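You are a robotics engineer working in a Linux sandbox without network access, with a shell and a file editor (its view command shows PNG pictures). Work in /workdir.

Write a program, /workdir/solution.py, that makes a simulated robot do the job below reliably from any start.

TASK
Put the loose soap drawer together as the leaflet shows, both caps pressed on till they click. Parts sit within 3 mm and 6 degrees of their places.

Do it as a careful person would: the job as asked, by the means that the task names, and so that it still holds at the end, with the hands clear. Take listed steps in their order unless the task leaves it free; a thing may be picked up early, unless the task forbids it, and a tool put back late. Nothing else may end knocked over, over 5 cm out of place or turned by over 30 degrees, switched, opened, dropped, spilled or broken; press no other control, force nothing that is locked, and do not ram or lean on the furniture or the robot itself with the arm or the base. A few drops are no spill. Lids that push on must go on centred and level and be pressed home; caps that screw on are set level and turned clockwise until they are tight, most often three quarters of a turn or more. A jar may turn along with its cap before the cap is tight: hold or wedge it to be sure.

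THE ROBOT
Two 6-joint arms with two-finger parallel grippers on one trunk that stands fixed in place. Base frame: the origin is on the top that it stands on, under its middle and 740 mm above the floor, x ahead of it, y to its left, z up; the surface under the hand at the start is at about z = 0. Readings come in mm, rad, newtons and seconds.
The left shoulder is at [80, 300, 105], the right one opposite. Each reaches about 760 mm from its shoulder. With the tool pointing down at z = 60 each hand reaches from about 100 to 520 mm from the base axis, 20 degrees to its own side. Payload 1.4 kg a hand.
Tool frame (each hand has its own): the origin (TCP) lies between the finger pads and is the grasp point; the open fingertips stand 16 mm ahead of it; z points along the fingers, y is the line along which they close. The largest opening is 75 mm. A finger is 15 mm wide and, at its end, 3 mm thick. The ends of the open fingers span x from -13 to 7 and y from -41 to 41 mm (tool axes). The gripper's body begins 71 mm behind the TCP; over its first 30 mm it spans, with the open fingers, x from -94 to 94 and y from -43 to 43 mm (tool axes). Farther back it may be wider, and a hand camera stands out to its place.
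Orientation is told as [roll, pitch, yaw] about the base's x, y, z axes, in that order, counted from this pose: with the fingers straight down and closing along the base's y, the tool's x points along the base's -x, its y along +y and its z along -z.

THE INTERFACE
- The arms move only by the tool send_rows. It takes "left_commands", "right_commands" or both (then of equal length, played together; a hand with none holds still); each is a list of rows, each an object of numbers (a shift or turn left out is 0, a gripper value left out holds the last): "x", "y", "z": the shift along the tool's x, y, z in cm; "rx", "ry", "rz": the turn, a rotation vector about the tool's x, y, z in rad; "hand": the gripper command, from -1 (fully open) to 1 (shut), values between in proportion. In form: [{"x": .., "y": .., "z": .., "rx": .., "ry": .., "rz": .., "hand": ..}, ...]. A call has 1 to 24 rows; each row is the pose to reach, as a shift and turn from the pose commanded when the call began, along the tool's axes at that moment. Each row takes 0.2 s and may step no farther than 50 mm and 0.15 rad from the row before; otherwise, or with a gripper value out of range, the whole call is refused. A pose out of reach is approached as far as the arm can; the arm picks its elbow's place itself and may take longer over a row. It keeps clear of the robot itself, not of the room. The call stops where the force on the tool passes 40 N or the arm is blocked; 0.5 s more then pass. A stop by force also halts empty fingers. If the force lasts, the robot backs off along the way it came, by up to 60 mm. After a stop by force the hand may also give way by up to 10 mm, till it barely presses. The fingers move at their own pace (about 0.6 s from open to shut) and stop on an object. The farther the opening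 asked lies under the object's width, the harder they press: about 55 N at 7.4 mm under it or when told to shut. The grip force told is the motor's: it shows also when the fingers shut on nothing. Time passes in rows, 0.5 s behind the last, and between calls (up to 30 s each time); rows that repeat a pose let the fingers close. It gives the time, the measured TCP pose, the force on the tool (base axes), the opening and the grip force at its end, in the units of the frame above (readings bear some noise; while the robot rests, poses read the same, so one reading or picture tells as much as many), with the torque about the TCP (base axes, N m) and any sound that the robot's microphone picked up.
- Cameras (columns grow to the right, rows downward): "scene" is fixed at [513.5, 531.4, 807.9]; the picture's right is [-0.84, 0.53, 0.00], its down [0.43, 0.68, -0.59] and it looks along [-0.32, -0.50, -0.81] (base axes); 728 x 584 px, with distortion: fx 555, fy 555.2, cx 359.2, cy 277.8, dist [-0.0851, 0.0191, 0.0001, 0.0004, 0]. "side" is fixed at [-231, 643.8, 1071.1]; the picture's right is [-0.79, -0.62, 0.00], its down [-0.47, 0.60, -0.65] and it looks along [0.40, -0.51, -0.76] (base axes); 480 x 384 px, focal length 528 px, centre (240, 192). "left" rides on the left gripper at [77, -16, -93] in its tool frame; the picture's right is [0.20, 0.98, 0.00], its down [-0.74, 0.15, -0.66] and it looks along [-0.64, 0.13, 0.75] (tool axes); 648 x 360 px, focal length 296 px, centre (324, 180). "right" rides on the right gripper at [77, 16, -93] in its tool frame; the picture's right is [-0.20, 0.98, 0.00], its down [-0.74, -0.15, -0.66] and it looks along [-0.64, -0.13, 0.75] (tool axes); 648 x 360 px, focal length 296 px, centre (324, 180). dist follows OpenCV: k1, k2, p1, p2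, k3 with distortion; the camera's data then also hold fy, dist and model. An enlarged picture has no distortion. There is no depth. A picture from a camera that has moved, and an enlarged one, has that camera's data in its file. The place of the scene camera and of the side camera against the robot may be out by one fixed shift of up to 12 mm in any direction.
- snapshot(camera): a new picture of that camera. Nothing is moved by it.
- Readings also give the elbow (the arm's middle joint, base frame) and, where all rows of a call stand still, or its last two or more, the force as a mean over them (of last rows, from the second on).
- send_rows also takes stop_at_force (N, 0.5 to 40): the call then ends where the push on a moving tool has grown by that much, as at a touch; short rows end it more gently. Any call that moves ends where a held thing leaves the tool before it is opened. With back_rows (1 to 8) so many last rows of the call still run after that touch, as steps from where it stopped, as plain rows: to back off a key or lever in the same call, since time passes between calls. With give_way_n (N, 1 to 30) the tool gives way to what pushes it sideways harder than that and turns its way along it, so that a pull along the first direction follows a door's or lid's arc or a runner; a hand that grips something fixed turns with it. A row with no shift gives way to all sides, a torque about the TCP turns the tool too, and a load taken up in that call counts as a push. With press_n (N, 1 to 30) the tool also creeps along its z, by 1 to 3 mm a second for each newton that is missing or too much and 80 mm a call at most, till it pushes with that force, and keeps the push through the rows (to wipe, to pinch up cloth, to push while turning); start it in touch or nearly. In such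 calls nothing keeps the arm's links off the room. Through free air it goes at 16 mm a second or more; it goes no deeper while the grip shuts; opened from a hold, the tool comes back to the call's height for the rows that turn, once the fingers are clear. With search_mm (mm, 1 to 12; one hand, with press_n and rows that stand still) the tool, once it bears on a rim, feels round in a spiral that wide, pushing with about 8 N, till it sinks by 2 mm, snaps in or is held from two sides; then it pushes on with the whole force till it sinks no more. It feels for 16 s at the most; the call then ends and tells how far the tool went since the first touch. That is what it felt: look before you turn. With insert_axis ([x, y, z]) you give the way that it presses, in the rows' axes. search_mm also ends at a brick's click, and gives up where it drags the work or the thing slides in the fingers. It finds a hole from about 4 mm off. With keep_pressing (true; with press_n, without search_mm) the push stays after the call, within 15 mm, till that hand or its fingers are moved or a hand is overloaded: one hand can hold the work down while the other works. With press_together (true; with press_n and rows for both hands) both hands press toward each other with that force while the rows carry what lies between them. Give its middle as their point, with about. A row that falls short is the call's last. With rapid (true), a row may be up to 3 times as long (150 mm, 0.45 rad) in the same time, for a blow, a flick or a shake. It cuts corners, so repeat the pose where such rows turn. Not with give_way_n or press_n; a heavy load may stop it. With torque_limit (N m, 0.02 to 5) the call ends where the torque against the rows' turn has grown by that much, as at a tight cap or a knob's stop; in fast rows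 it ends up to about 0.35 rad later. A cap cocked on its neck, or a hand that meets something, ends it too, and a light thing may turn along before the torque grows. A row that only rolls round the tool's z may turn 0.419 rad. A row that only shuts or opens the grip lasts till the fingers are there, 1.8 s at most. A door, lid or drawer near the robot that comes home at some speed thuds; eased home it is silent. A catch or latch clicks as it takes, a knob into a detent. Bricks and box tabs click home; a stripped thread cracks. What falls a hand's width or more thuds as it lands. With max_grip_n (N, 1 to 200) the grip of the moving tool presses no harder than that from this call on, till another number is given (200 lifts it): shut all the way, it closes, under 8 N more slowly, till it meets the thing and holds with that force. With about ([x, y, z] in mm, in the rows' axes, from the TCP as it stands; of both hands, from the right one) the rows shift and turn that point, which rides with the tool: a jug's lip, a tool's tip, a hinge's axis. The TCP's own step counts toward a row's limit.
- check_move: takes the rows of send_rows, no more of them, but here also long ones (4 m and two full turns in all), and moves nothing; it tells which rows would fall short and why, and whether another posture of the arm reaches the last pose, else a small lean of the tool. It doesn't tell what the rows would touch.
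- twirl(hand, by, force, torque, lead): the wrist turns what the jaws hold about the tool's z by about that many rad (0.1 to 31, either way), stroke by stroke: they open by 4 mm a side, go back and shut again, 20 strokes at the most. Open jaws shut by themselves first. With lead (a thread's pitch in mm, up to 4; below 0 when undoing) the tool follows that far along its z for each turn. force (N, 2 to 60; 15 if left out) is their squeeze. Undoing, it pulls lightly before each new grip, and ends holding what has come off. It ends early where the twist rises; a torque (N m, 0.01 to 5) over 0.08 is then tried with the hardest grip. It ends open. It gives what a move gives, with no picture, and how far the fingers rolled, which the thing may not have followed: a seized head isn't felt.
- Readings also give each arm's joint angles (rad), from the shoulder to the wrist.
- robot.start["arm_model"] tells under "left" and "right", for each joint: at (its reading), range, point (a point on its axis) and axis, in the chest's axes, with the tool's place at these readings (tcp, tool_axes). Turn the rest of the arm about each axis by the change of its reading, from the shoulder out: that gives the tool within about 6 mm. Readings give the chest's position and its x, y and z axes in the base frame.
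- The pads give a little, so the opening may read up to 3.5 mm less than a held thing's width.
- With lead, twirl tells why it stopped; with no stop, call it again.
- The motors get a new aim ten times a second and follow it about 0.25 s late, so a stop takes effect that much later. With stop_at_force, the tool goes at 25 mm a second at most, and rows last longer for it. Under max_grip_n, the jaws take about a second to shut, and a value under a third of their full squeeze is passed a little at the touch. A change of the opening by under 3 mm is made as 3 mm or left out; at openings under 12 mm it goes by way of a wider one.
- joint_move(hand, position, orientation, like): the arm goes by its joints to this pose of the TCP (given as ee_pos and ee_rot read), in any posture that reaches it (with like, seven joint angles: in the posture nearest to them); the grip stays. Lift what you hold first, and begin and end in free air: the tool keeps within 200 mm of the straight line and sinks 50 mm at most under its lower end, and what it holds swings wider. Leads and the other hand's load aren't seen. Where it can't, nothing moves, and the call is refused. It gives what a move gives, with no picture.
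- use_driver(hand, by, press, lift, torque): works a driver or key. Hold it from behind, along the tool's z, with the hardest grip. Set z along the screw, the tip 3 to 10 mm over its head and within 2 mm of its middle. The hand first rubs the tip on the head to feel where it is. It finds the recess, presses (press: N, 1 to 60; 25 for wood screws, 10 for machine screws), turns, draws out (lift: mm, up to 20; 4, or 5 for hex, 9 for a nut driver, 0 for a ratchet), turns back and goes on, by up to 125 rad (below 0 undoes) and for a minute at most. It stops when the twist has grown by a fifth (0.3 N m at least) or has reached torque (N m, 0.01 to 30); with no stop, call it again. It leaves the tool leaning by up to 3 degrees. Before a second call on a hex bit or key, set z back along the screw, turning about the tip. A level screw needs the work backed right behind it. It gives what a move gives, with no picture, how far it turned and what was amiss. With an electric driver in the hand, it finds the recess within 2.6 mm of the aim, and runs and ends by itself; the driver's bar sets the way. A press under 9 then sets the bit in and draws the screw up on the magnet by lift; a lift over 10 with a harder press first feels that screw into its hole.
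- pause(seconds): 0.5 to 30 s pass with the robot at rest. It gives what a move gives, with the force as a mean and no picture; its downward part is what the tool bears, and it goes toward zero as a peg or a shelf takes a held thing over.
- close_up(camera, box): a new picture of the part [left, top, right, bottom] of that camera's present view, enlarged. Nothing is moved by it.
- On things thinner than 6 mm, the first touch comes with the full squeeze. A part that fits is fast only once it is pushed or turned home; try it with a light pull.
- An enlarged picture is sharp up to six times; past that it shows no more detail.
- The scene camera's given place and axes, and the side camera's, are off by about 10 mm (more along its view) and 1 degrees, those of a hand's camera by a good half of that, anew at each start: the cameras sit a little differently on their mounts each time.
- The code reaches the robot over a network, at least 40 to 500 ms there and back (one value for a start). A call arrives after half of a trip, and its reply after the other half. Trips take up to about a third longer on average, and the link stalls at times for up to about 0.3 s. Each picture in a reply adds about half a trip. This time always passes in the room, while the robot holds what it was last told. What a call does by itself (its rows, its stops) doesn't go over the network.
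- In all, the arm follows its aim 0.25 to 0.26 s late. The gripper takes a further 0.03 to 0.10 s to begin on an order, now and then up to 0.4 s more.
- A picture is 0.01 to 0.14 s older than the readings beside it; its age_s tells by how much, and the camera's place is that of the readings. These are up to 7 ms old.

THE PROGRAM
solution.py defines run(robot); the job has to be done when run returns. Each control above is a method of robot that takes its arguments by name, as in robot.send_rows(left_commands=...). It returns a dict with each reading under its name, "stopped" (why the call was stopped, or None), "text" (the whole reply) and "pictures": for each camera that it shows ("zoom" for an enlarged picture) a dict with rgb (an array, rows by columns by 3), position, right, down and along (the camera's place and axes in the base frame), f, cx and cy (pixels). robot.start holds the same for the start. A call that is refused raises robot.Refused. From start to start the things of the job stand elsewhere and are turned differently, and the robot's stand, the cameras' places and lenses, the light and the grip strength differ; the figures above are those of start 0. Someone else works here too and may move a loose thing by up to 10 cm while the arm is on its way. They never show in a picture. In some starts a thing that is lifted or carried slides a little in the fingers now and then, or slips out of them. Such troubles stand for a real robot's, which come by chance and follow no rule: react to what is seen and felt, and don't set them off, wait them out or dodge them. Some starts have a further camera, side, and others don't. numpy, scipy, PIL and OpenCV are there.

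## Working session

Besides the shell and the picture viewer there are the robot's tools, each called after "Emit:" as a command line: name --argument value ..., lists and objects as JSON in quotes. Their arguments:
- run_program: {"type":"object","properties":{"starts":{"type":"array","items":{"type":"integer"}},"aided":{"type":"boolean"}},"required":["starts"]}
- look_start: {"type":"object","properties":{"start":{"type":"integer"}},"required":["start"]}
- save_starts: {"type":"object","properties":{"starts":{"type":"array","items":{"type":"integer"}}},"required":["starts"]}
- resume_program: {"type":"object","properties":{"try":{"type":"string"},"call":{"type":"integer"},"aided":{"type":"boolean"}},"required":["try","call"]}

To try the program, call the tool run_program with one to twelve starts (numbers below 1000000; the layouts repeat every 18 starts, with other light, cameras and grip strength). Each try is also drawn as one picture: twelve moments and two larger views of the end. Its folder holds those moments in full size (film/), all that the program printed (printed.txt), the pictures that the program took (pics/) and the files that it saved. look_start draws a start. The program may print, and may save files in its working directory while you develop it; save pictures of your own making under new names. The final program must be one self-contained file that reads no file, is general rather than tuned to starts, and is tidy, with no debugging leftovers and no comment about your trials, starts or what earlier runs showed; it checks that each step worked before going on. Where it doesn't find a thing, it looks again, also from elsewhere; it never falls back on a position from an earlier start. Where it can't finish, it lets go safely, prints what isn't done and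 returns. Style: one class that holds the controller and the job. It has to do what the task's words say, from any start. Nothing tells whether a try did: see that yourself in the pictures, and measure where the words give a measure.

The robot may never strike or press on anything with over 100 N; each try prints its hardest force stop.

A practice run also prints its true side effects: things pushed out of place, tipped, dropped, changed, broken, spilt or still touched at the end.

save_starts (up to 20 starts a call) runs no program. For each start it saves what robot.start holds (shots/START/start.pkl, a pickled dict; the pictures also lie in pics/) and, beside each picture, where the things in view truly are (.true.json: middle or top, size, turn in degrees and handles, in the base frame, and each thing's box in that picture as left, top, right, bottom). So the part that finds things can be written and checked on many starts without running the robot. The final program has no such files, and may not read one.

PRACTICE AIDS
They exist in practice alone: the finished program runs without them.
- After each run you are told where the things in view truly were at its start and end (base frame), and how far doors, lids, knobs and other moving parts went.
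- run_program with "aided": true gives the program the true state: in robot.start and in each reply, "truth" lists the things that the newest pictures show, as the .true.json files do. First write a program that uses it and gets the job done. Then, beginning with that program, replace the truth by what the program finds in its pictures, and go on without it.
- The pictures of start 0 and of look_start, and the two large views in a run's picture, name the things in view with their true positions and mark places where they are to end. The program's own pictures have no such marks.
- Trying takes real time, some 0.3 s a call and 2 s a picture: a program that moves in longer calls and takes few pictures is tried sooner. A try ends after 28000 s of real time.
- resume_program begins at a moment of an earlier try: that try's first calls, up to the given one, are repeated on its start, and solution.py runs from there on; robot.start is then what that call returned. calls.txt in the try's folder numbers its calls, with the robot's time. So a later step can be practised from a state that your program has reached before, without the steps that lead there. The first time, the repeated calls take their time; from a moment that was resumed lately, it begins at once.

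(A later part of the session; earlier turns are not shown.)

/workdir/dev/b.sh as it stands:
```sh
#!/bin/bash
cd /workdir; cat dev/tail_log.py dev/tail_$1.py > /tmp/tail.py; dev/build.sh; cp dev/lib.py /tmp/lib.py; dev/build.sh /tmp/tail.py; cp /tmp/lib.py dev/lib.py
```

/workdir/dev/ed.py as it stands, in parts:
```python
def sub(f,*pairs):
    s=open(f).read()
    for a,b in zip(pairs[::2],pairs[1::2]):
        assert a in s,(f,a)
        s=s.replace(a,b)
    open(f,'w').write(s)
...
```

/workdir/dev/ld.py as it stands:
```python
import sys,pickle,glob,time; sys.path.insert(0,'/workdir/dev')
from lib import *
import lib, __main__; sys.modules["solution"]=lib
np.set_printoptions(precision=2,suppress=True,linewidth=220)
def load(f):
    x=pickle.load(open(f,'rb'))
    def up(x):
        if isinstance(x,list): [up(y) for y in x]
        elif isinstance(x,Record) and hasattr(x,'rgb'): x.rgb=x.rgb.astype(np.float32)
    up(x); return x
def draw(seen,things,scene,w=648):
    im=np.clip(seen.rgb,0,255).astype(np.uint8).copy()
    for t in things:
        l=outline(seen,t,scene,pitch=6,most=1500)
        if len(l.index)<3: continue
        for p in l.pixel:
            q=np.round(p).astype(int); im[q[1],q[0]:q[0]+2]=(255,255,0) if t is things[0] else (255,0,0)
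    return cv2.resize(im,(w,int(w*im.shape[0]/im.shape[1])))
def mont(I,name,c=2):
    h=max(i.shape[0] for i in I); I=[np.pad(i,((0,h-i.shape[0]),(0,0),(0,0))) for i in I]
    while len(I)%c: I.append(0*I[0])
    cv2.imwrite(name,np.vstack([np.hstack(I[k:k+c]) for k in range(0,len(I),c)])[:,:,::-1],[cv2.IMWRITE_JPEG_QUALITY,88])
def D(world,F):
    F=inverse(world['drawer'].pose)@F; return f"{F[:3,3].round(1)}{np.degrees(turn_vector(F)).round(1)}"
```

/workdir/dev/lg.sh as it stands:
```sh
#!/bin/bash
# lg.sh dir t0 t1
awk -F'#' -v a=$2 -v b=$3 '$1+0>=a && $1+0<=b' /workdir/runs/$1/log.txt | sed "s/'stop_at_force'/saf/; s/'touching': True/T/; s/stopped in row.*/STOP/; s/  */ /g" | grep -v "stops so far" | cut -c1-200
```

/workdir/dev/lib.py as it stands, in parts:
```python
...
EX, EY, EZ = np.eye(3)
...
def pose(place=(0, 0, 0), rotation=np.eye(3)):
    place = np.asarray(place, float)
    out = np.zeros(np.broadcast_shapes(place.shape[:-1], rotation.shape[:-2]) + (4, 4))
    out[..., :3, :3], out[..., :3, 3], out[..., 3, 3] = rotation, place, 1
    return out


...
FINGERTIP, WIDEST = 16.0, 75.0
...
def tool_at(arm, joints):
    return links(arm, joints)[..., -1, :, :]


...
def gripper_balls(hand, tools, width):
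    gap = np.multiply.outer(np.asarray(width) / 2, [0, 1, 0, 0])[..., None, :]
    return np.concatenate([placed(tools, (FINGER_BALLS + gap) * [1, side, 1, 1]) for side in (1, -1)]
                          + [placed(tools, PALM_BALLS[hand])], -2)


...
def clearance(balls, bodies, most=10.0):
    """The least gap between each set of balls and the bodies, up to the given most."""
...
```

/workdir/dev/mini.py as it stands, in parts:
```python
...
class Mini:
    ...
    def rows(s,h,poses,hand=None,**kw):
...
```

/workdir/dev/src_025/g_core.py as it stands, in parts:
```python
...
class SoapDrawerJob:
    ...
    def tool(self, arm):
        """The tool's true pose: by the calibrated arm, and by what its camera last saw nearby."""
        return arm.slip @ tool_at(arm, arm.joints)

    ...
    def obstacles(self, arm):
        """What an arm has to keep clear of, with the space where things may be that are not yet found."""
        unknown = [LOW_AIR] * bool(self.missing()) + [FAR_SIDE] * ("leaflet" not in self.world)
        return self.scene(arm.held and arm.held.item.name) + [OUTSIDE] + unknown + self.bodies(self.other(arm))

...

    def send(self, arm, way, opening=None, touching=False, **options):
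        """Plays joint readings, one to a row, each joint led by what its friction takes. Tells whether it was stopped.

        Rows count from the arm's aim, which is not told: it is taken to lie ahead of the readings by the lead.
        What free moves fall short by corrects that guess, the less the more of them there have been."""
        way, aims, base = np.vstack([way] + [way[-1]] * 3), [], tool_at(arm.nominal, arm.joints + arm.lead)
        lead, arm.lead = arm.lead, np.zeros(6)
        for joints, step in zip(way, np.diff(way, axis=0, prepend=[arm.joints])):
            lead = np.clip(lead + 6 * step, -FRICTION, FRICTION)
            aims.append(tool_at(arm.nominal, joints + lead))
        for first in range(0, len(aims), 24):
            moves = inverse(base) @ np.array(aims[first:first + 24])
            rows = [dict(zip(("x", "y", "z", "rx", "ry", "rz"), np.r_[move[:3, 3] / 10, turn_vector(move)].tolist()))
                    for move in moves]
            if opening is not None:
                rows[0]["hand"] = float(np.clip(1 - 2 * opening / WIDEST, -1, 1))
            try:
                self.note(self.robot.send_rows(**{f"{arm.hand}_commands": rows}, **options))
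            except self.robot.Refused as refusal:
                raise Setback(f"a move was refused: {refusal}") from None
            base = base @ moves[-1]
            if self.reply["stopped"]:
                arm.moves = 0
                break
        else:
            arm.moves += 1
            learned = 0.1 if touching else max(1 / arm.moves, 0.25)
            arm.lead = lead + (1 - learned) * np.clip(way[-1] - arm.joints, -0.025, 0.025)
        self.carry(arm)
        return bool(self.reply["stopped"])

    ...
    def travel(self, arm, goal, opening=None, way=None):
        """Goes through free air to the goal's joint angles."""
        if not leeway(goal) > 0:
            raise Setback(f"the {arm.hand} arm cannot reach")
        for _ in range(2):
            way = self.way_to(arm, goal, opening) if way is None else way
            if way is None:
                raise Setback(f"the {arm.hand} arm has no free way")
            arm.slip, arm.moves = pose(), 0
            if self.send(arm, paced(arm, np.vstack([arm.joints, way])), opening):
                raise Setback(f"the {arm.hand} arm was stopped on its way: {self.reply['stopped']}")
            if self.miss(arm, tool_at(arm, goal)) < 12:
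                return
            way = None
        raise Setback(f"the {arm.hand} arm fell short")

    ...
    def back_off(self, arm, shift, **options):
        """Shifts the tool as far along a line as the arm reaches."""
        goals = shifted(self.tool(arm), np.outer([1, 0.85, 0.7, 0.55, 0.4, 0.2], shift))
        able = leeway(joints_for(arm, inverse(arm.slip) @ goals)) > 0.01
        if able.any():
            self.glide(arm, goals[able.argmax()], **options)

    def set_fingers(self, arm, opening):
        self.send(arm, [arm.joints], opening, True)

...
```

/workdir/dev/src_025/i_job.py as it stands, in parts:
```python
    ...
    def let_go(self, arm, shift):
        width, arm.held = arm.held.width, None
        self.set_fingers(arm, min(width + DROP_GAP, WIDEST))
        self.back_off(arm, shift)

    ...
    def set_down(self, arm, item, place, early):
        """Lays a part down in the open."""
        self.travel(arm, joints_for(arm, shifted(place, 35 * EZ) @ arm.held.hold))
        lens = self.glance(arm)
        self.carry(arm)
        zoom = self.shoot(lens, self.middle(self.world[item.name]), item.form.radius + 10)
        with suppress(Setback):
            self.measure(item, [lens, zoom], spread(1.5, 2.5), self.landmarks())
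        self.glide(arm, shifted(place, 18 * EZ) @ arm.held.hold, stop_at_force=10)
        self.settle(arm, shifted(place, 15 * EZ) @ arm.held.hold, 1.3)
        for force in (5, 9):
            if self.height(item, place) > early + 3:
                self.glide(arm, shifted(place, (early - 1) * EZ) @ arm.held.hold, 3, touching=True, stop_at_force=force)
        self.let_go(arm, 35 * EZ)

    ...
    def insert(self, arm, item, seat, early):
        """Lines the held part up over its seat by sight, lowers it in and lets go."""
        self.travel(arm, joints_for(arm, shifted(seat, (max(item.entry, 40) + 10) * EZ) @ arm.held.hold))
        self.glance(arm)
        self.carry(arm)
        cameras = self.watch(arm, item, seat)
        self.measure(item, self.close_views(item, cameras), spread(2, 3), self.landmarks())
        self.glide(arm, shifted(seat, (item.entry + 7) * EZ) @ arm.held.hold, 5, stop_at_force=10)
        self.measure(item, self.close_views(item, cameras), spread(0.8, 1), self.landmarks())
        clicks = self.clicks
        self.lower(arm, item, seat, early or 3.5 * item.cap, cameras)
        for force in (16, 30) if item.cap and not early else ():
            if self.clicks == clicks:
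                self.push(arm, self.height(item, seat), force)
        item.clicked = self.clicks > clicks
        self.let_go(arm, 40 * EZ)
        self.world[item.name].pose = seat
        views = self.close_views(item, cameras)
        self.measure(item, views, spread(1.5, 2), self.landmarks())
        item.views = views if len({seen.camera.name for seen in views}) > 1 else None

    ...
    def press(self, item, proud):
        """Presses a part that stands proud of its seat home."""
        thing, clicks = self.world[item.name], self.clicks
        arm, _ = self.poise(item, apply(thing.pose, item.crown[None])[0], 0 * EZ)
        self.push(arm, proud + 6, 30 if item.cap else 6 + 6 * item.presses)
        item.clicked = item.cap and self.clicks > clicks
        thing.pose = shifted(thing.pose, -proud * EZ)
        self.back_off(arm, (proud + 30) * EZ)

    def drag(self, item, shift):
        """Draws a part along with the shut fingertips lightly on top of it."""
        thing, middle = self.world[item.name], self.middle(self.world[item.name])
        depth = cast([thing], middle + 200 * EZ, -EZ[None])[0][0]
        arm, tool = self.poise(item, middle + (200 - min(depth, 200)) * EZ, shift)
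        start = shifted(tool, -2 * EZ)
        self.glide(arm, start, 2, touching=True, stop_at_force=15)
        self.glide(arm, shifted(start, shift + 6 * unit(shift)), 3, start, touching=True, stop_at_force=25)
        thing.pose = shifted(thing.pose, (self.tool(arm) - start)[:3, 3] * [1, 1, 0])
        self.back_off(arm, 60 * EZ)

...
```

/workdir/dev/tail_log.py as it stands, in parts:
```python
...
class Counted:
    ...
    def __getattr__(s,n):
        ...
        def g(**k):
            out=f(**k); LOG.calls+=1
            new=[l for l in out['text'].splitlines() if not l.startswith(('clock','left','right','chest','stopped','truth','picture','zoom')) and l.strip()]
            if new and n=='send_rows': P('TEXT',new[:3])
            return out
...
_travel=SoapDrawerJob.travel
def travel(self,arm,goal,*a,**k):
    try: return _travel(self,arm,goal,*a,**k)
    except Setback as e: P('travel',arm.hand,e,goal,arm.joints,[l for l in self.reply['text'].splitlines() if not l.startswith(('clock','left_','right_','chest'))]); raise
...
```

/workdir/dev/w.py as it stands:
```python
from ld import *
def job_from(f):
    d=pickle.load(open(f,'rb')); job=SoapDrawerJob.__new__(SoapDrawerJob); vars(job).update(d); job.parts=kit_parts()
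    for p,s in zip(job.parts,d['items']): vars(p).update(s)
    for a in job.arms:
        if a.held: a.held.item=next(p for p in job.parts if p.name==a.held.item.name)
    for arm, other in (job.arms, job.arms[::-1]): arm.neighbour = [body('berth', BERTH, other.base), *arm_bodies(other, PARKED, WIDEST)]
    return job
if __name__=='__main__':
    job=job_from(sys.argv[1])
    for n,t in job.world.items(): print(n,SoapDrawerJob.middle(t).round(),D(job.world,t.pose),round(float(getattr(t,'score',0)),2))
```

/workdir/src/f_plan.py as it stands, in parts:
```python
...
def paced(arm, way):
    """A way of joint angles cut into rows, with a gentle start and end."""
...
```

```bash
cd /workdir && cat src/d_arm.py
```

```text
# ---------------------------------------------------------------- the arm
# Joints are counted alike on both arms: swivel, shoulder, elbow, wrist pitch, wrist yaw, roll.

OUTSET, UPPER_ARM, FOREARM, KINK, DROP = 20.0, 264.0, 252.2, 0.2401, 74.0
WRIST = np.array([-44.0, 0.0, -166.3])
LIMITS = np.array([[-2.3, -1.536, 0.55, -1.536, -1.45, -2.059], [2.3, 2.059, 3.0, 1.536, 1.45, 2.059]])
JOINT_AXES = np.array([EZ, EY, EY, EY, EX, EZ])
JOINT_STEPS = np.array([0 * EZ, OUTSET * EX, UPPER_ARM * EZ, FOREARM * (turn(-KINK * EY) @ EZ), -DROP * EZ, 0 * EZ])
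FINGERTIP, WIDEST = 16.0, 75.0
NO_LOAD = np.zeros((0, 4))


def droop(arm, angles):
    """How far the joints give under the arm's weight, which their readings do not show."""
    pitch = angles[..., 1:4].sum(-1) - np.pi
    give = np.zeros(angles.shape)
    give[..., 1], give[..., 3] = 0.005 * np.sin(angles[..., 1]), -0.010 * np.sin(pitch)
    give[..., 4] = -0.0085 * np.sin(angles[..., 4]) * np.cos(pitch)
    return arm.soft * give


def joints_for(arm, tool):
    """The joint readings that bring the tool to these poses; not numbers where the arm is too short."""
    tool = inverse(arm.base) @ tool
    x, y, z = np.moveaxis(tool[..., :3, :3] @ WRIST + tool[..., :3, 3], -1, 0)
    swivel = np.arctan2(y, x)
    m = turn(-swivel[..., None] * EZ) @ tool[..., :3, :3] @ DOWN
    pitch = np.arctan2(m[..., 0, 2], m[..., 2, 2])
    out, up = np.hypot(x, y) - OUTSET + DROP * np.sin(pitch), z + DROP * np.cos(pitch)
    cosine = (out ** 2 + up ** 2 - UPPER_ARM ** 2 - FOREARM ** 2) / (2 * UPPER_ARM * FOREARM)
    bend = np.arccos(np.where(np.abs(cosine) < 1, cosine, np.nan))
    shoulder = np.arctan2(out, up) - np.arctan2(FOREARM * np.sin(bend), UPPER_ARM + FOREARM * np.cos(bend))
    angles = np.stack([swivel, shoulder, bend + KINK, pitch + np.pi - shoulder - bend - KINK,
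                       np.arcsin(np.clip(-m[..., 1, 2], -1, 1)), np.arctan2(m[..., 1, 0], m[..., 1, 1])], -1)
    return angles - droop(arm, angles) - arm.offsets


def leeway(joints):
    """Angle to the nearest joint limit; below zero where a pose is out of reach."""
    return np.nan_to_num(np.minimum(joints - LIMITS[0], LIMITS[1] - joints).min(-1), nan=-1.0)


def links(arm, joints):
    """Frames of the six links and, last, of the tool."""
    angles = joints + arm.offsets + droop(arm, joints + arm.offsets) - [0, 0, 0, np.pi, 0, 0]
    frame, frames = arm.base, []
    for index, (axis, step) in enumerate(zip(JOINT_AXES, JOINT_STEPS)):
        frame = frame @ pose(step, turn(angles[..., index, None] * axis))
        frames.append(frame)
    return np.stack(frames + [frame @ pose(-DOWN @ WRIST, DOWN)], -3)


def tool_at(arm, joints):
    return links(arm, joints)[..., -1, :, :]


def finger_shape(side):
    """A finger whose pad lies in the tool's plane y = 0."""
    def piece(*levels):
        return hull([(x, side * y, z) for z, back, inner, outer in levels for x in (back, 6.8) for y in (inner, outer)])
    tip, knee, flare, root = (16, -5.2, 0, 2.7), (-11, -28.7, 0.5, 7.5), (-38, -54, 2.6, 18.6), (-52, -90, 2.6, 26)
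    return shape("black", [piece(tip, knee), piece(knee, flare)],
                 plain=[piece(flare, root), box(-97, 7, side * 2.6, side * 26, -71, -52)])


def camera_shape(side):
    stalk = hull([(x, y + dy, z + dz) for x, y, z in ((-20, 0, -122), (72, 17 * side, -108))
                  for dy in (-5, 5) for dz in (-5, 5)])
    return shape("black", [stalk, box(70, 100, 17 * side - 14, 17 * side + 14, -120, -92)])


def beads(*lines):
    """Balls (place and radius) strung along lines, each given as its two ends and a count."""
    return np.vstack([np.linspace(a, b, count) for a, b, count in lines])


def finger_balls():
    near = [((x0, y0, 16, 0), (x1, y1, -11, 0), 7) for x0, x1 in ((6.8, 6.8), (0.8, -11), (-5.2, -28.7))
            for y0, y1 in ((0, 0.5), (2.7, 7.5))]
    far = [((x0, y0, -16, 1.5), (x1, y1, -40, 2.5), 5) for x0, x1 in ((6, 6), (-12, -24), (-33, -56))
           for y0, y1 in ((2, 5), (9, 18))]
    return beads(*near, *far, ((-64, 8, -50, 6), (-92, 8, -57, 6), 4), ((-64, 20, -50, 7), (-92, 20, -58, 8), 4),
                 ((0, 16, -57, 13), (-48, 16, -57, 13), 4))


def palm_balls(side):
    return beads(*[((-5, y, -78, 17), (-85, y, -78, 17), 4) for y in (-32, 0, 32)],
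                 ((-44, 0, -110, 36), (-44, 0, -170, 38), 3), ((0, 3 * side, -119, 11), (84, 17 * side, -106, 11), 6),
                 ((84, 17 * side, -105, 27), (84, 17 * side, -105, 27), 1))


FINGERS, FINGER_BALLS = {side: finger_shape(side) for side in (1, -1)}, finger_balls()
PALM = shape("black", [box(-97, 7, -43, 43, -88, -66), rod(-44, 0, 29, -195, -88), box(-94, -70, -16, 16, -108, -88)])
CAMERAS = {"left": camera_shape(-1), "right": camera_shape(1)}
PALM_BALLS = {"left": palm_balls(-1), "right": palm_balls(1)}
LINKS = [shape("white", [solid]) for solid in (rod(5, 0, 48, -105, 40), rod(0, 0, 40, -35, 300),
                                               box(-92, 35, -36, 36, -35, 275), box(-35, 78, -36, 36, -106, 35))]
LINK_BALLS = {1: beads(((0, 0, 130, 42), (0, 0, 264, 50), 3)), 2: beads(((-45, 0, 45, 50), (-60, 0, 245, 46), 5)),
              3: beads(((20, 0, -30, 48), (45, 0, -74, 44), 2))}


def gripper_bodies(hand, tool, width):
    """The two fingers, the palm and the camera."""
    fingers = [body("finger", form, tool @ pose(side * width / 2 * EY)) for side, form in FINGERS.items()]
    return fingers + [body("palm", PALM, tool), body("camera", CAMERAS[hand], tool)]


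def arm_bodies(arm, joints, width):
    frames = links(arm, joints)
    return gripper_bodies(arm.hand, frames[-1], width) + [body("link", *link) for link in zip(LINKS, frames)]


def placed(frames, balls):
    points = apply(frames, balls[..., :3])
    return np.concatenate([points, np.broadcast_to(balls[..., 3:], points.shape[:-1] + (1,))], -1)


def gripper_balls(hand, tools, width):
    gap = np.multiply.outer(np.asarray(width) / 2, [0, 1, 0, 0])[..., None, :]
    return np.concatenate([placed(tools, (FINGER_BALLS + gap) * [1, side, 1, 1]) for side in (1, -1)]
                          + [placed(tools, PALM_BALLS[hand])], -2)


def arm_balls(arm, joints, width, load=NO_LOAD):
    """Balls that fill the moving arm and the load in its tool frame."""
    frames = np.moveaxis(links(arm, joints), -3, 0)
    return np.concatenate([gripper_balls(arm.hand, frames[-1], width), placed(frames[-1], load)]
                          + [placed(frames[index], balls) for index, balls in LINK_BALLS.items()], -2)


def clearance(balls, bodies, most=10.0):
    """The least gap between each set of balls and the bodies, up to the given most."""
    points, radii = balls[..., :3].reshape(-1, 3).astype(np.float32), balls[..., 3].ravel()
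    least = np.full(len(points), float(most))
    for thing in bodies if len(points) else ():
        form, back = thing.form, inverse(thing.pose).astype(np.float32)
        x, y, z = np.abs(back[:3, :3] @ points.T + (back[:3, 3] - form.middle).astype(np.float32)[:, None])
        half = (form.high - form.low) / 2
        near = np.flatnonzero(np.maximum(np.maximum(x - half[0], y - half[1]), z - half[2]) < radii + most)
        if len(near):
            least[near] = np.minimum(least[near], gaps(form.solids, apply(back, points[near])) - radii[near])
    return least.reshape(balls.shape[:-1]).min(-1)


def room_for(arm, joints, widths, obstacles, most, load=NO_LOAD):
    """For rows of joint angles: the arm's least gap to the obstacles and, where it is folded, to itself."""
    room, folded = clearance(arm_balls(arm, joints, widths, load), obstacles, most), joints[:, 2] > 1.9
    frames, widths = links(arm, joints[folded]), np.broadcast_to(widths, len(joints))[folded]
    for index, link in enumerate(LINKS[:2]):
        balls = gripper_balls(arm.hand, inverse(frames[:, index]) @ frames[:, -1], widths)
        room[folded] = np.minimum(room[folded], clearance(balls, [body("link", link, pose())], most + 7) - 7)
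    return room


# ---------------------------------------------------------------- calibration of an arm by its camera

ARM_DOUBT = np.r_[7.0, 7.0, 3.5, np.radians([0.6, 0.6, 1.6, 0.8, 1.2, 3.5, 1.2, 3.0]), [0.5] * 3, [0.008] * 3]
ARM_PLAY = spread(0.7, 0.2)


def erring(arm, errors):
    """The arm with a shift of its starting place, a lean of its foot, offsets of its joints and of its camera."""
    guess = Record(base=pose(rotation=turn(np.r_[errors[3:5], 0])), offsets=errors[5:11], soft=True,
                   mount=nudged(pose(), errors[11:]) @ arm.seen_mount)
    guess.base[:3, 3] = tool_at(arm.nominal, arm.first)[:3, 3] + errors[:3] - tool_at(guess, arm.first)[:3, 3]
    return guess


def steps_to(frames, goals):
    turns = goals[..., :3, :3] @ np.swapaxes(frames[..., :3, :3], -1, -2)
    return np.concatenate([goals[..., :3, 3] - frames[..., :3, 3],
                           (turns[..., [2, 0, 1], [1, 2, 0]] - turns[..., [1, 2, 0], [2, 0, 1]]) / 2], -1)


def camera_rates(arm, joints):
    """The camera's poses at these readings, and how they change with the arm's errors."""
    tries = arm.errors + np.vstack([np.zeros(len(ARM_DOUBT)), 1e-4 * np.eye(len(ARM_DOUBT))])
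    guesses = [erring(arm, errors) for errors in tries]
    frames = np.array([tool_at(guess, joints) @ guess.mount for guess in guesses])
    return frames[0], np.moveaxis(steps_to(frames[0], frames[1:]), 0, -1) / 1e-4


def calibrate(arm):
    """Fits the arm's errors to all the places where its camera has been found."""
    firm = np.diag(ARM_DOUBT ** -2.0)
    arm.doubt = np.linalg.inv(firm)
    if arm.sightings:
        joints, found, left = (np.array(column) for column in zip(*arm.sightings))
        sure = np.linalg.inv(left + ARM_PLAY)
        for slack in (400, 60, 12, 12):
            frames, rates = camera_rates(arm, joints)
            miss = steps_to(frames, found)
            trust = sure / (1 + np.einsum("ni,nij,nj->n", miss, sure, miss) / slack)[:, None, None]
            arm.doubt = np.linalg.inv(firm + np.einsum("nia,nij,njb->ab", rates, trust, rates))
            arm.errors = arm.errors + arm.doubt @ (np.einsum("nia,nij,nj->a", rates, trust, miss) - firm @ arm.errors)
    vars(arm).update(vars(erring(arm, arm.errors)))


def expected_camera(arm, joints):
    frame, rate = camera_rates(arm, joints)
    return body(arm.hand, None, frame, rate @ arm.doubt @ rate.T + 2 * ARM_PLAY)
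```

```bash
cd /workdir && dev/lg.sh 025_start221 472 535 | grep -v glide; echo; dev/lg.sh 025_start231 520 590 | grep -v glide; echo; dev/lg.sh 025_start218 630 700; echo; dev/lg.sh 025_start222 520 590; cd dev; for s in 221 231; do python3 w.py ../runs/025_start$s/ck21.pkl | grep release; done
```

```text
 472.6#278 glance r 0.87/171 [0.1 0.1 0.3]
 472.6#279 i40 release catch 0.37/51 lead 4
 472.6#279 forget release catch
 472.6#279 SETBACK the release catch is not as it seemed
 472.6#279 get_clear
 490.2#286 i41 release catch 0.73/32 lead 5
 490.2#286 look_about ['release catch']
 495.5#288 glance l 0.82/501 [-0. 0.5 -0.2]
 504.1#291 glance r 0.83/338 [ 0.6 -0.6 0.4]
 504.1#291 i42 release catch 0.79/131 lead 9
 509.3#293 glance r 0.82/325 [-0.3 -0.8 0.4]
 515.5#296 glance r 0.88/316 [-0.9 0.7 0.2]
 515.5#297 i43 release catch 0.89/185 lead 18
 515.5#297 inspected release catch [ 54.9 -140.4 -0.3][ 0.4 -0.3 -11.3] 0.89 18.0
 515.5#297 way release catch right insert 3.2 0.0
 515.5#297 take right release catch [-5. -1. 24.] [ 0.48 0.13 -0.87] 18 
 522.3#299 glance r 0.89/297 [-0.1 -0.8 -0.7]
 522.3#300 m44 ri ri 0.92/148 moved 0.5 [ 55.3 -140.4 -0.5][ 0.3 -0.2 -11.3] [0.89, 0.89]
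 525.5#302 m45 ri 0.93/91 moved 0.3 [ 55.6 -140.4 -0.5][ 0.3 -0.3 -11.3] [0.89]
 530.4#305 got 16.6
 532.4#306 way release catch right insert 1.7 0.0
 532.4#306 insert

 526.1#305 let_go
 529.6#309 m43 ri sc 0.85/177 moved 1.6 [-55.9 -43.2 3.9][ 0.2 -0.1 0.2] [0.76, 0.82]
 529.6#309 misfit prewash sieve [-0.1 1.4 0.3]
 529.6#309 SITS prewash sieve [-55.9 -43.2 3.9][ 0. -0. 0.1]
 537.1#312 glance r 0.97/41 [-0. -0. 0.]
 542.7#315 glance r 0.88/303 [0. 0.5 0.6]
 542.7#316 i44 release catch 0.02/186 lead 19
 542.7#316 forget release catch
 542.7#316 SETBACK the release catch is not as it seemed
 542.7#316 get_clear
 554.5#321 look_about ['release catch']
 558.2#323 glance r 0.85/236 [-1.2 -1.2 0.9]
 560.8#325 glance r 0.87/206 [-0.8 -0.3 0.6]
 560.8#325 i45 release catch 0.69/151 lead 11
 565.9#327 glance r 0.82/405 [ 0.7 -0.4 -0.3]
 571.7#330 glance r 0.90/93 [ 0.3 -0.2 0.2]
 571.7#331 i46 release catch 0.87/183 lead 13
 571.7#331 inspected release catch [ 29. -207. -0.4][-0.4 -0. 82.1] 0.87 13.0
 571.7#331 way release catch left insert 1.9 0.0
 571.7#331 take left release catch [ 2. 3. 24.] [-0.17 -0.3 -0.94] 18 
 582.0#334 glance l 0.90/148 [ 0.2 0.5 -0.9]
 582.0#335 m47 le le 0.95/150 moved 0.4 [ 29.4 -207.1 -0.5][-0.6 0.1 82.1] [0.93, 0.93]
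 584.9#337 m48 le 0.95/93 moved 0.3 [ 29.7 -207.1 -0.5][-0.5 -0. 82.1] [0.94]

 630.1#361 glide r [-1.3 0.4 1.2] [0.1 0. 0.2] F [0.6 0.2 0.3] {saf: 10} 
 631.5#362 glide r [ 2. 0. -0.2] [-0. -0.3 0.1] F [1.5 0.5 0.8] 
 633.0#363 glide r [-0.4 0.4 0.6] [-0. 0.1 0.2] F [-0.6 -1. 0.4] 
 634.4#364 got 16.8
 636.7#365 glide r [0.8 0. 1.3] [-0. -0.1 -0.1] F [ 0.8 0.3 -1.9] [ 106.7 -240. 22.6][ -0.5 -2. 178.7] {'pace': 5, saf: 25} 
 636.7#365 way front panel right insert 0.8 0.0
 636.7#365 insert
 643.8#367 forget front panel
 643.8#367 travel right the front panel has slipped from the right hand [0.99 0.3 1.35 1.37 0.11 0.43] [ 0.29 0.14 1.48 1.44 -0.07 -1.15] ["right joints allow a turn about the tool's z of: [0.873, -3.
 643.8#367 SETBACK the front panel has slipped from the right hand
 643.8#367 get_clear
 647.4#370 i55 front panel 0.82/124 lead 14
 651.9#372 glance r 0.85/500 [-0.1 -0.6 0.3]
 657.8#375 glance r 1.00/53 [ 0. 0. -0.]
 657.8#376 i56 front panel 0.85/468 lead 97
 657.8#376 inspected front panel [ 58.1 -190.7 26.3][-107.8 -33.9 -107.4] 0.85 97.0
 657.8#376 way front panel right hand_over 7.1 
 657.8#376 take right front panel [ 3. -0. 35.] [-1. 0. 0.] 70.0 
 662.5#378 glance r 0.93/64 [ 0.1 0. -0.1]
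 662.5#379 m57 ri ri 0.89/398 moved 8.3 [ 56.9 -190.1 24.3][ -99.5 -30.9 -113.3] [0.89, 0.89]
 662.5#379 SETBACK the front panel has moved
 662.5#379 get_clear
 666.0#381 glance r 0.88/125 [-0.4 -0.6 -0.1]
 672.7#385 glance r 0.84/384 [-0.6 0.8 0.4]
 672.7#386 i58 front panel 0.84/442 lead 62
 672.7#386 inspected front panel [ 57.9 -191. 26.5][-107.9 -33.9 -107. ] 0.84 62.0
 672.7#386 way front panel right hand_over 7.0 
 672.7#386 take right front panel [ 3. 23. 35.] [-0.98 0.17 0. ] 70.0 
 682.1#389 glance r 0.94/60 [-0.1 -0.2 0.2]
 682.1#390 m59 ri ri 0.85/284 moved 1.0 [ 58.3 -190.8 25.8][-106.8 -33.4 -108. ] [0.88, 0.88]
 685.2#391 glide r [ 0.1 -1.4 -0.3] [-0.3 0.2 0.1] F [ 0.8 -0.1 -0.4] {saf: 10} 
 685.2#392 m60 ri 0.81/216 moved 1.0 [ 58. -191.3 25.5][-106.5 -33.8 -108.2] [0.83]
 686.9#393 glide r [ 0.4 0.8 -0.5] [-0.2 -0.1 0.1] F [-0.5 -0.1 -0.1] 
 688.7#394 glide r [ 0.1 -0.6 0.2] [-0.2 0. -0.1] F [-0.5 -0.1 0.4] {saf: 10} 
 690.1#395 got 69.3
 693.8#396 glide r [0.2 0.7 2.1] [ 0.1 -0.4 0. ] F [ 0.3 -0.1 -1.3] [ 58.1 -191.9 81.5][-106.7 -33.9 -107.8] {'pace': 5, saf: 25} 
 693.8#396 way front panel right hand_over 4.4 
 693.8#396 hand_over

 529.6#304 take left release catch [-5. 0. 28.] [ 0.34 0. -0.94] 18 
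 533.6#307 m44 fr le 0.90/123 moved 1.5 [-51.3 -91.7 112.4][-47.8 -29. -3.6] [0.89, 0.91]
 536.5#308 glide l [-0.2 1.6 -1.5] [0.3 0.1 0.1] F [-1.2 -0.5 -1. ] {saf: 10} 
 536.5#309 m45 le 0.92/52 moved 0.4 [-51.3 -91.4 112.5][-47.9 -29. -3.6] [0.91]
 538.0#310 glide l [ 0.8 -0.1 0.8] [-0.1 -0.2 0.1] F [-1.1 1. 0. ] 
 539.8#311 glide l [ 2. -1.5 2.5] [-0.9 -0.5 -0. ] F [-3.9 4.1 0.8] {saf: 10} 
 539.8#311 SETBACK the left hand has met something on its way to the release catch
 539.8#311 get_clear
 542.3#312 glide l [-1.1 1.8 -4.1] [ 0.8 0.4 -0.1] F [ 0.6 -0.6 0.1] {saf: 15} 
 542.3#312 way release catch right hand_over 6.0 
 542.3#312 hand_over
 550.0#314 take left release catch [ 3. -0. 27.] [-0.34 0. -0.94] 18 
 557.1#318 m46 fr le 0.90/133 moved 0.5 [-64. -81.1 141.7][-73.7 -27.6 16.8] [0.86, 0.84]
 560.0#319 glide l [ 1.3 -0.3 2.6] [-0.4 -0.4 -0.1] F [-0.4 1.5 -0.3] {saf: 10} 
 560.0#320 m47 le 0.84/64 moved 0.2 [-64.1 -81. 141.8][-73.8 -27.6 16.8] [0.75]
 561.5#321 glide l [-0.3 -0.3 1.6] [-0.2 -0.2 -0.1] F [-1. 1.4 0.4] 
 563.2#322 glide l [ 0.8 -0.9 3.3] [-0.3 -0.5 -0.1] F [-1.5 3. -0.1] {saf: 10} 
 564.6#323 glide l [ 0.8 -0.7 3.3] [-0.9 -0.6 0. ] F [-0.9 2.8 1.3] 
 566.0#324 glide l [ 0.2 -0.3 3.5] [-0.6 -0.7 -0.1] F [-2. 3.3 0. ] 
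 567.3#325 glide l [-0.2 -0.7 3. ] [-0.6 -0.6 -0.1] F [-0.9 2.4 -1.3] 
 568.7#326 glide l [-1. 0.7 -5.2] [0.8 1. 0.1] F [-0.5 0.3 0.8] 
 570.0#327 glide l [-0.4 0.9 -4.6] [ 0.7 0.7 -0. ] F [ 0.1 0.5 -0.7] 
 571.4#328 got 16.8
 571.4#328 let_go
 575.1#330 glide r [ 1. -1.5 -0.4] [-0.5 -0.3 0.2] F [-0.9 0. -0.4] 
 579.4#331 way release catch left insert 1.0 0.0
 579.4#331 insert
 586.8#334 glance l 0.80/443 [-1. -0.8 -0.1]
release catch [ 456. -219.   21.] [  36.6 -237.1   -0.6][-0.3 -2.1 34. ] 0.7
release catch [ 327. -209.   23.] [   2.3 -296.9    0.7][-0.4 -0.5 -4.7] 0.76
```

```bash
cd /workdir && python3 - <<'EOF'
import sys; sys.path.insert(0,'dev')
from ed import *
sub('src/g_core.py','''    def send(self, arm, way, opening=None, touching=False, **options):
        """Plays joint readings, one to a row, each joint led by what its friction takes. Tells whether it was stopped.
''','''    def send(self, arm, way, opening=None, when=0, touching=False, **options):
        """Plays joint readings, one to a row, each joint led by what its friction takes. Tells whether it was stopped.
        The fingers go to the opening, if one is given, when that row is reached.
''','''            if opening is not None:
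                rows[0]["hand"] = float(np.clip(1 - 2 * opening / WIDEST, -1, 1))
''','''            if opening is not None and first <= when < first + 24:
                rows[when - first]["hand"] = float(np.clip(1 - 2 * opening / WIDEST, -1, 1))
''','''            learned = 0.1 if touching else max(1 / arm.moves, 0.25)
            arm.lead = lead + (1 - learned) * np.clip(way[-1] - arm.joints, -0.025, 0.025)
''','''            learned, most = (0.1, 0.1) if touching else (max(1 / arm.moves, 0.25), 0.025)
            arm.lead = lead + (1 - learned) * np.clip(way[-1] - arm.joints, -most, most)
''','''            arm.slip, arm.moves = pose(), 0
            if self.send(arm, paced(arm, np.vstack([arm.joints, way])), opening):
''','''            arm.slip, arm.moves, way = pose(), 0, paced(arm, np.vstack([arm.joints, way]))
            if self.send(arm, way, opening, 0 if opening is None else self.first_free(arm, way, opening)):
''','''    def travel(self''','''    def first_free(self, arm, way, opening):
        """The first row of a way at which the fingers can go to an opening without meeting anything."""
        room = [clearance(gripper_balls(arm.hand, tool_at(arm, way), width), self.obstacles(arm), 15)
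                for width in np.linspace(arm.width, opening, 5)]
        return int(np.min(room, axis=0).argmax())

    def travel(self''','self.send(arm, [arm.joints], opening, True)','self.send(arm, [arm.joints], opening, touching=True)',
'''    def set_fingers(''','''    def way_up(self, arm):
        """The shift that takes the fingers up from a part, and out of the drawer."""
        return max(35, ABOVE - self.tool(arm)[2, 3]) * EZ

    def set_fingers(''','''TOUR = ''','''ABOVE = 105.0       # a height of the tool at which its fingertips are over the drawer
TOUR = ''')
sub('src/i_job.py','self.let_go(arm, 40 * EZ)','self.let_go(arm, self.way_up(arm))','self.let_go(arm, 35 * EZ)','self.let_go(arm, self.way_up(arm))',
'self.back_off(arm, (proud + 30) * EZ)','self.back_off(arm, self.way_up(arm))','self.back_off(arm, 60 * EZ)','self.back_off(arm, self.way_up(arm))')
sub('dev/tail_log.py',"'picture','zoom')) and l.strip()]","'picture','zoom')) and l.strip() and l not in s.keys]\n            s.keys|={l for l in new if l.startswith('stops')}")
EOF
dev/b.sh a; grep -h "snap" -B1 -A3 runs/025_*/log.txt | grep -E "glide" | sed "s/'stop_at_force'/saf/; s/'touching': True/T/; s/stopped in row.*/STOP/; s/  */ /g" | grep pace| cut -c1-170
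```

```text
 403.4#229 glide l [ 2. -0.3 -13.3] [ 0.4 -0.2 -0. ] F [-5. 8.5 27. ] [ 61.2 -47. 5.4][-1.5 -0.1 29.8] {'pace': 2.5, T, saf: 30} 
 549.4#309 glide r [ 2.2 1.9 -14. ] [-0.1 0.5 -0.1] F [-5.1 -3.3 26.8] [73.3 30.8 28.1][ 1.5 0.1 -104.6] {'pace': 2.5, T, saf: 30} 
 568.7#326 glide r [ 0.7 0. -14.1] [-0.3 0.5 0.1] F [-2.3 -1.8 0.5] [ 63.4 -44.4 16. ][ 0.3 -0.2 -90.1] {'pace': 2.5, T, saf: 16} STOP
 779.1#442 glide l [ 0.2 -0.1 -14.3] [0.4 0.4 0. ] F [-2.7 0. -0.2] [75.4 32.5 38.1][-0.5 0.1 75.1] {'pace': 2.5, T, saf: 16} STOP
 405.0#225 glide r [ 0. -0.1 -14.1] [-0.4 0.5 -0. ] F [-1.9 -0.8 -0.6] [ 62.2 -44.3 16. ][ 0.1 -0.2 30. ] {'pace': 2.5, T, saf: 16} STOP
 541.2#302 glide r [ -0.1 0.5 -13.2] [-0.3 1.1 -0.2] F [-1.3 -0.7 0.4] [75.4 31.8 37. ][ 1.3 -0.1 -150.1] {'pace': 2.5, T, saf: 16} STOP
 389.9#225 glide l [ 0.9 -0.6 -14.1] [ 0.4 0.2 -0. ] F [-7.7 6.3 26.3] [ 62.9 -45.2 6.3][ -1.7 1. 119.9] {'pace': 2.5, T, saf: 30} 
 564.0#326 glide r [ 1.4 1. -16.9] [ 0.1 1.3 -0.4] F [-8.1 -1.7 25.8] [74.3 30.7 31. ][ 0.6 -1.9 -29.7] {'pace': 2.5, T, saf: 30} 
 397.1#234 glide l [ -1.3 2. -14.5] [ 0.3 0.3 -0.1] F [-3.6 1.1 1.5] [ 63.3 -46.1 16.4][ -0.3 -0. -164.8] {'pace': 2.5, T, saf: 16} STOP
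 616.1#360 glide l [ -0.1 0.2 -13.7] [0.2 0.7 0.1] F [-0.4 0.8 0.6] [74.9 31.7 37.5][ -0.9 0.3 164.9] {'pace': 2.5, T, saf: 16} STOP
 458.4#266 glide r [ 0.6 1.4 -14.8] [ 0.1 -0.1 0.1] F [-4.2 -4.1 27.3] [ 62.6 -45.4 6.8][ 0.7 -0.5 -30.2] {'pace': 2.5, T, saf: 30} 
 618.5#360 glide l [ 0.3 0.5 -13.3] [0.2 0.4 0. ] F [-1.4 1.2 1.1] [75.4 32. 37.1][ -0.7 0.1 120. ] {'pace': 2.5, T, saf: 16} STOP
 472.7#258 glide r [ 0.9 0.4 -13. ] [-0.7 0.8 -0. ] F [-1.8 -1.2 0.3] [ 61.7 -45.2 14.9][ 1.5 0.2 -135. ] {'pace': 2.5, T, saf: 16} STOP
 600.5#333 glide l [ 0.7 -0.1 -22.7] [-0.3 1.1 0.1] F [-5.5 0.4 11. ] [75.6 32.1 36.8][-1.2 -1.2 59.9] {'pace': 2.5, T, saf: 30} STOP
 431.9#239 glide r [ 0.5 0.3 -14.3] [-0.6 0.5 0.1] F [-0.7 -0.3 6.1] [ 61.2 -44.9 16. ][ 0.6 -0.2 -45.1] {'pace': 2.5, T, saf: 16} STOP
 582.5#326 glide l [ 3.4 0.2 -15.8] [ 1.4 0. -0.1] F [-2.8 6.9 26.9] {'pace': 2.5, T, saf: 30} 
```

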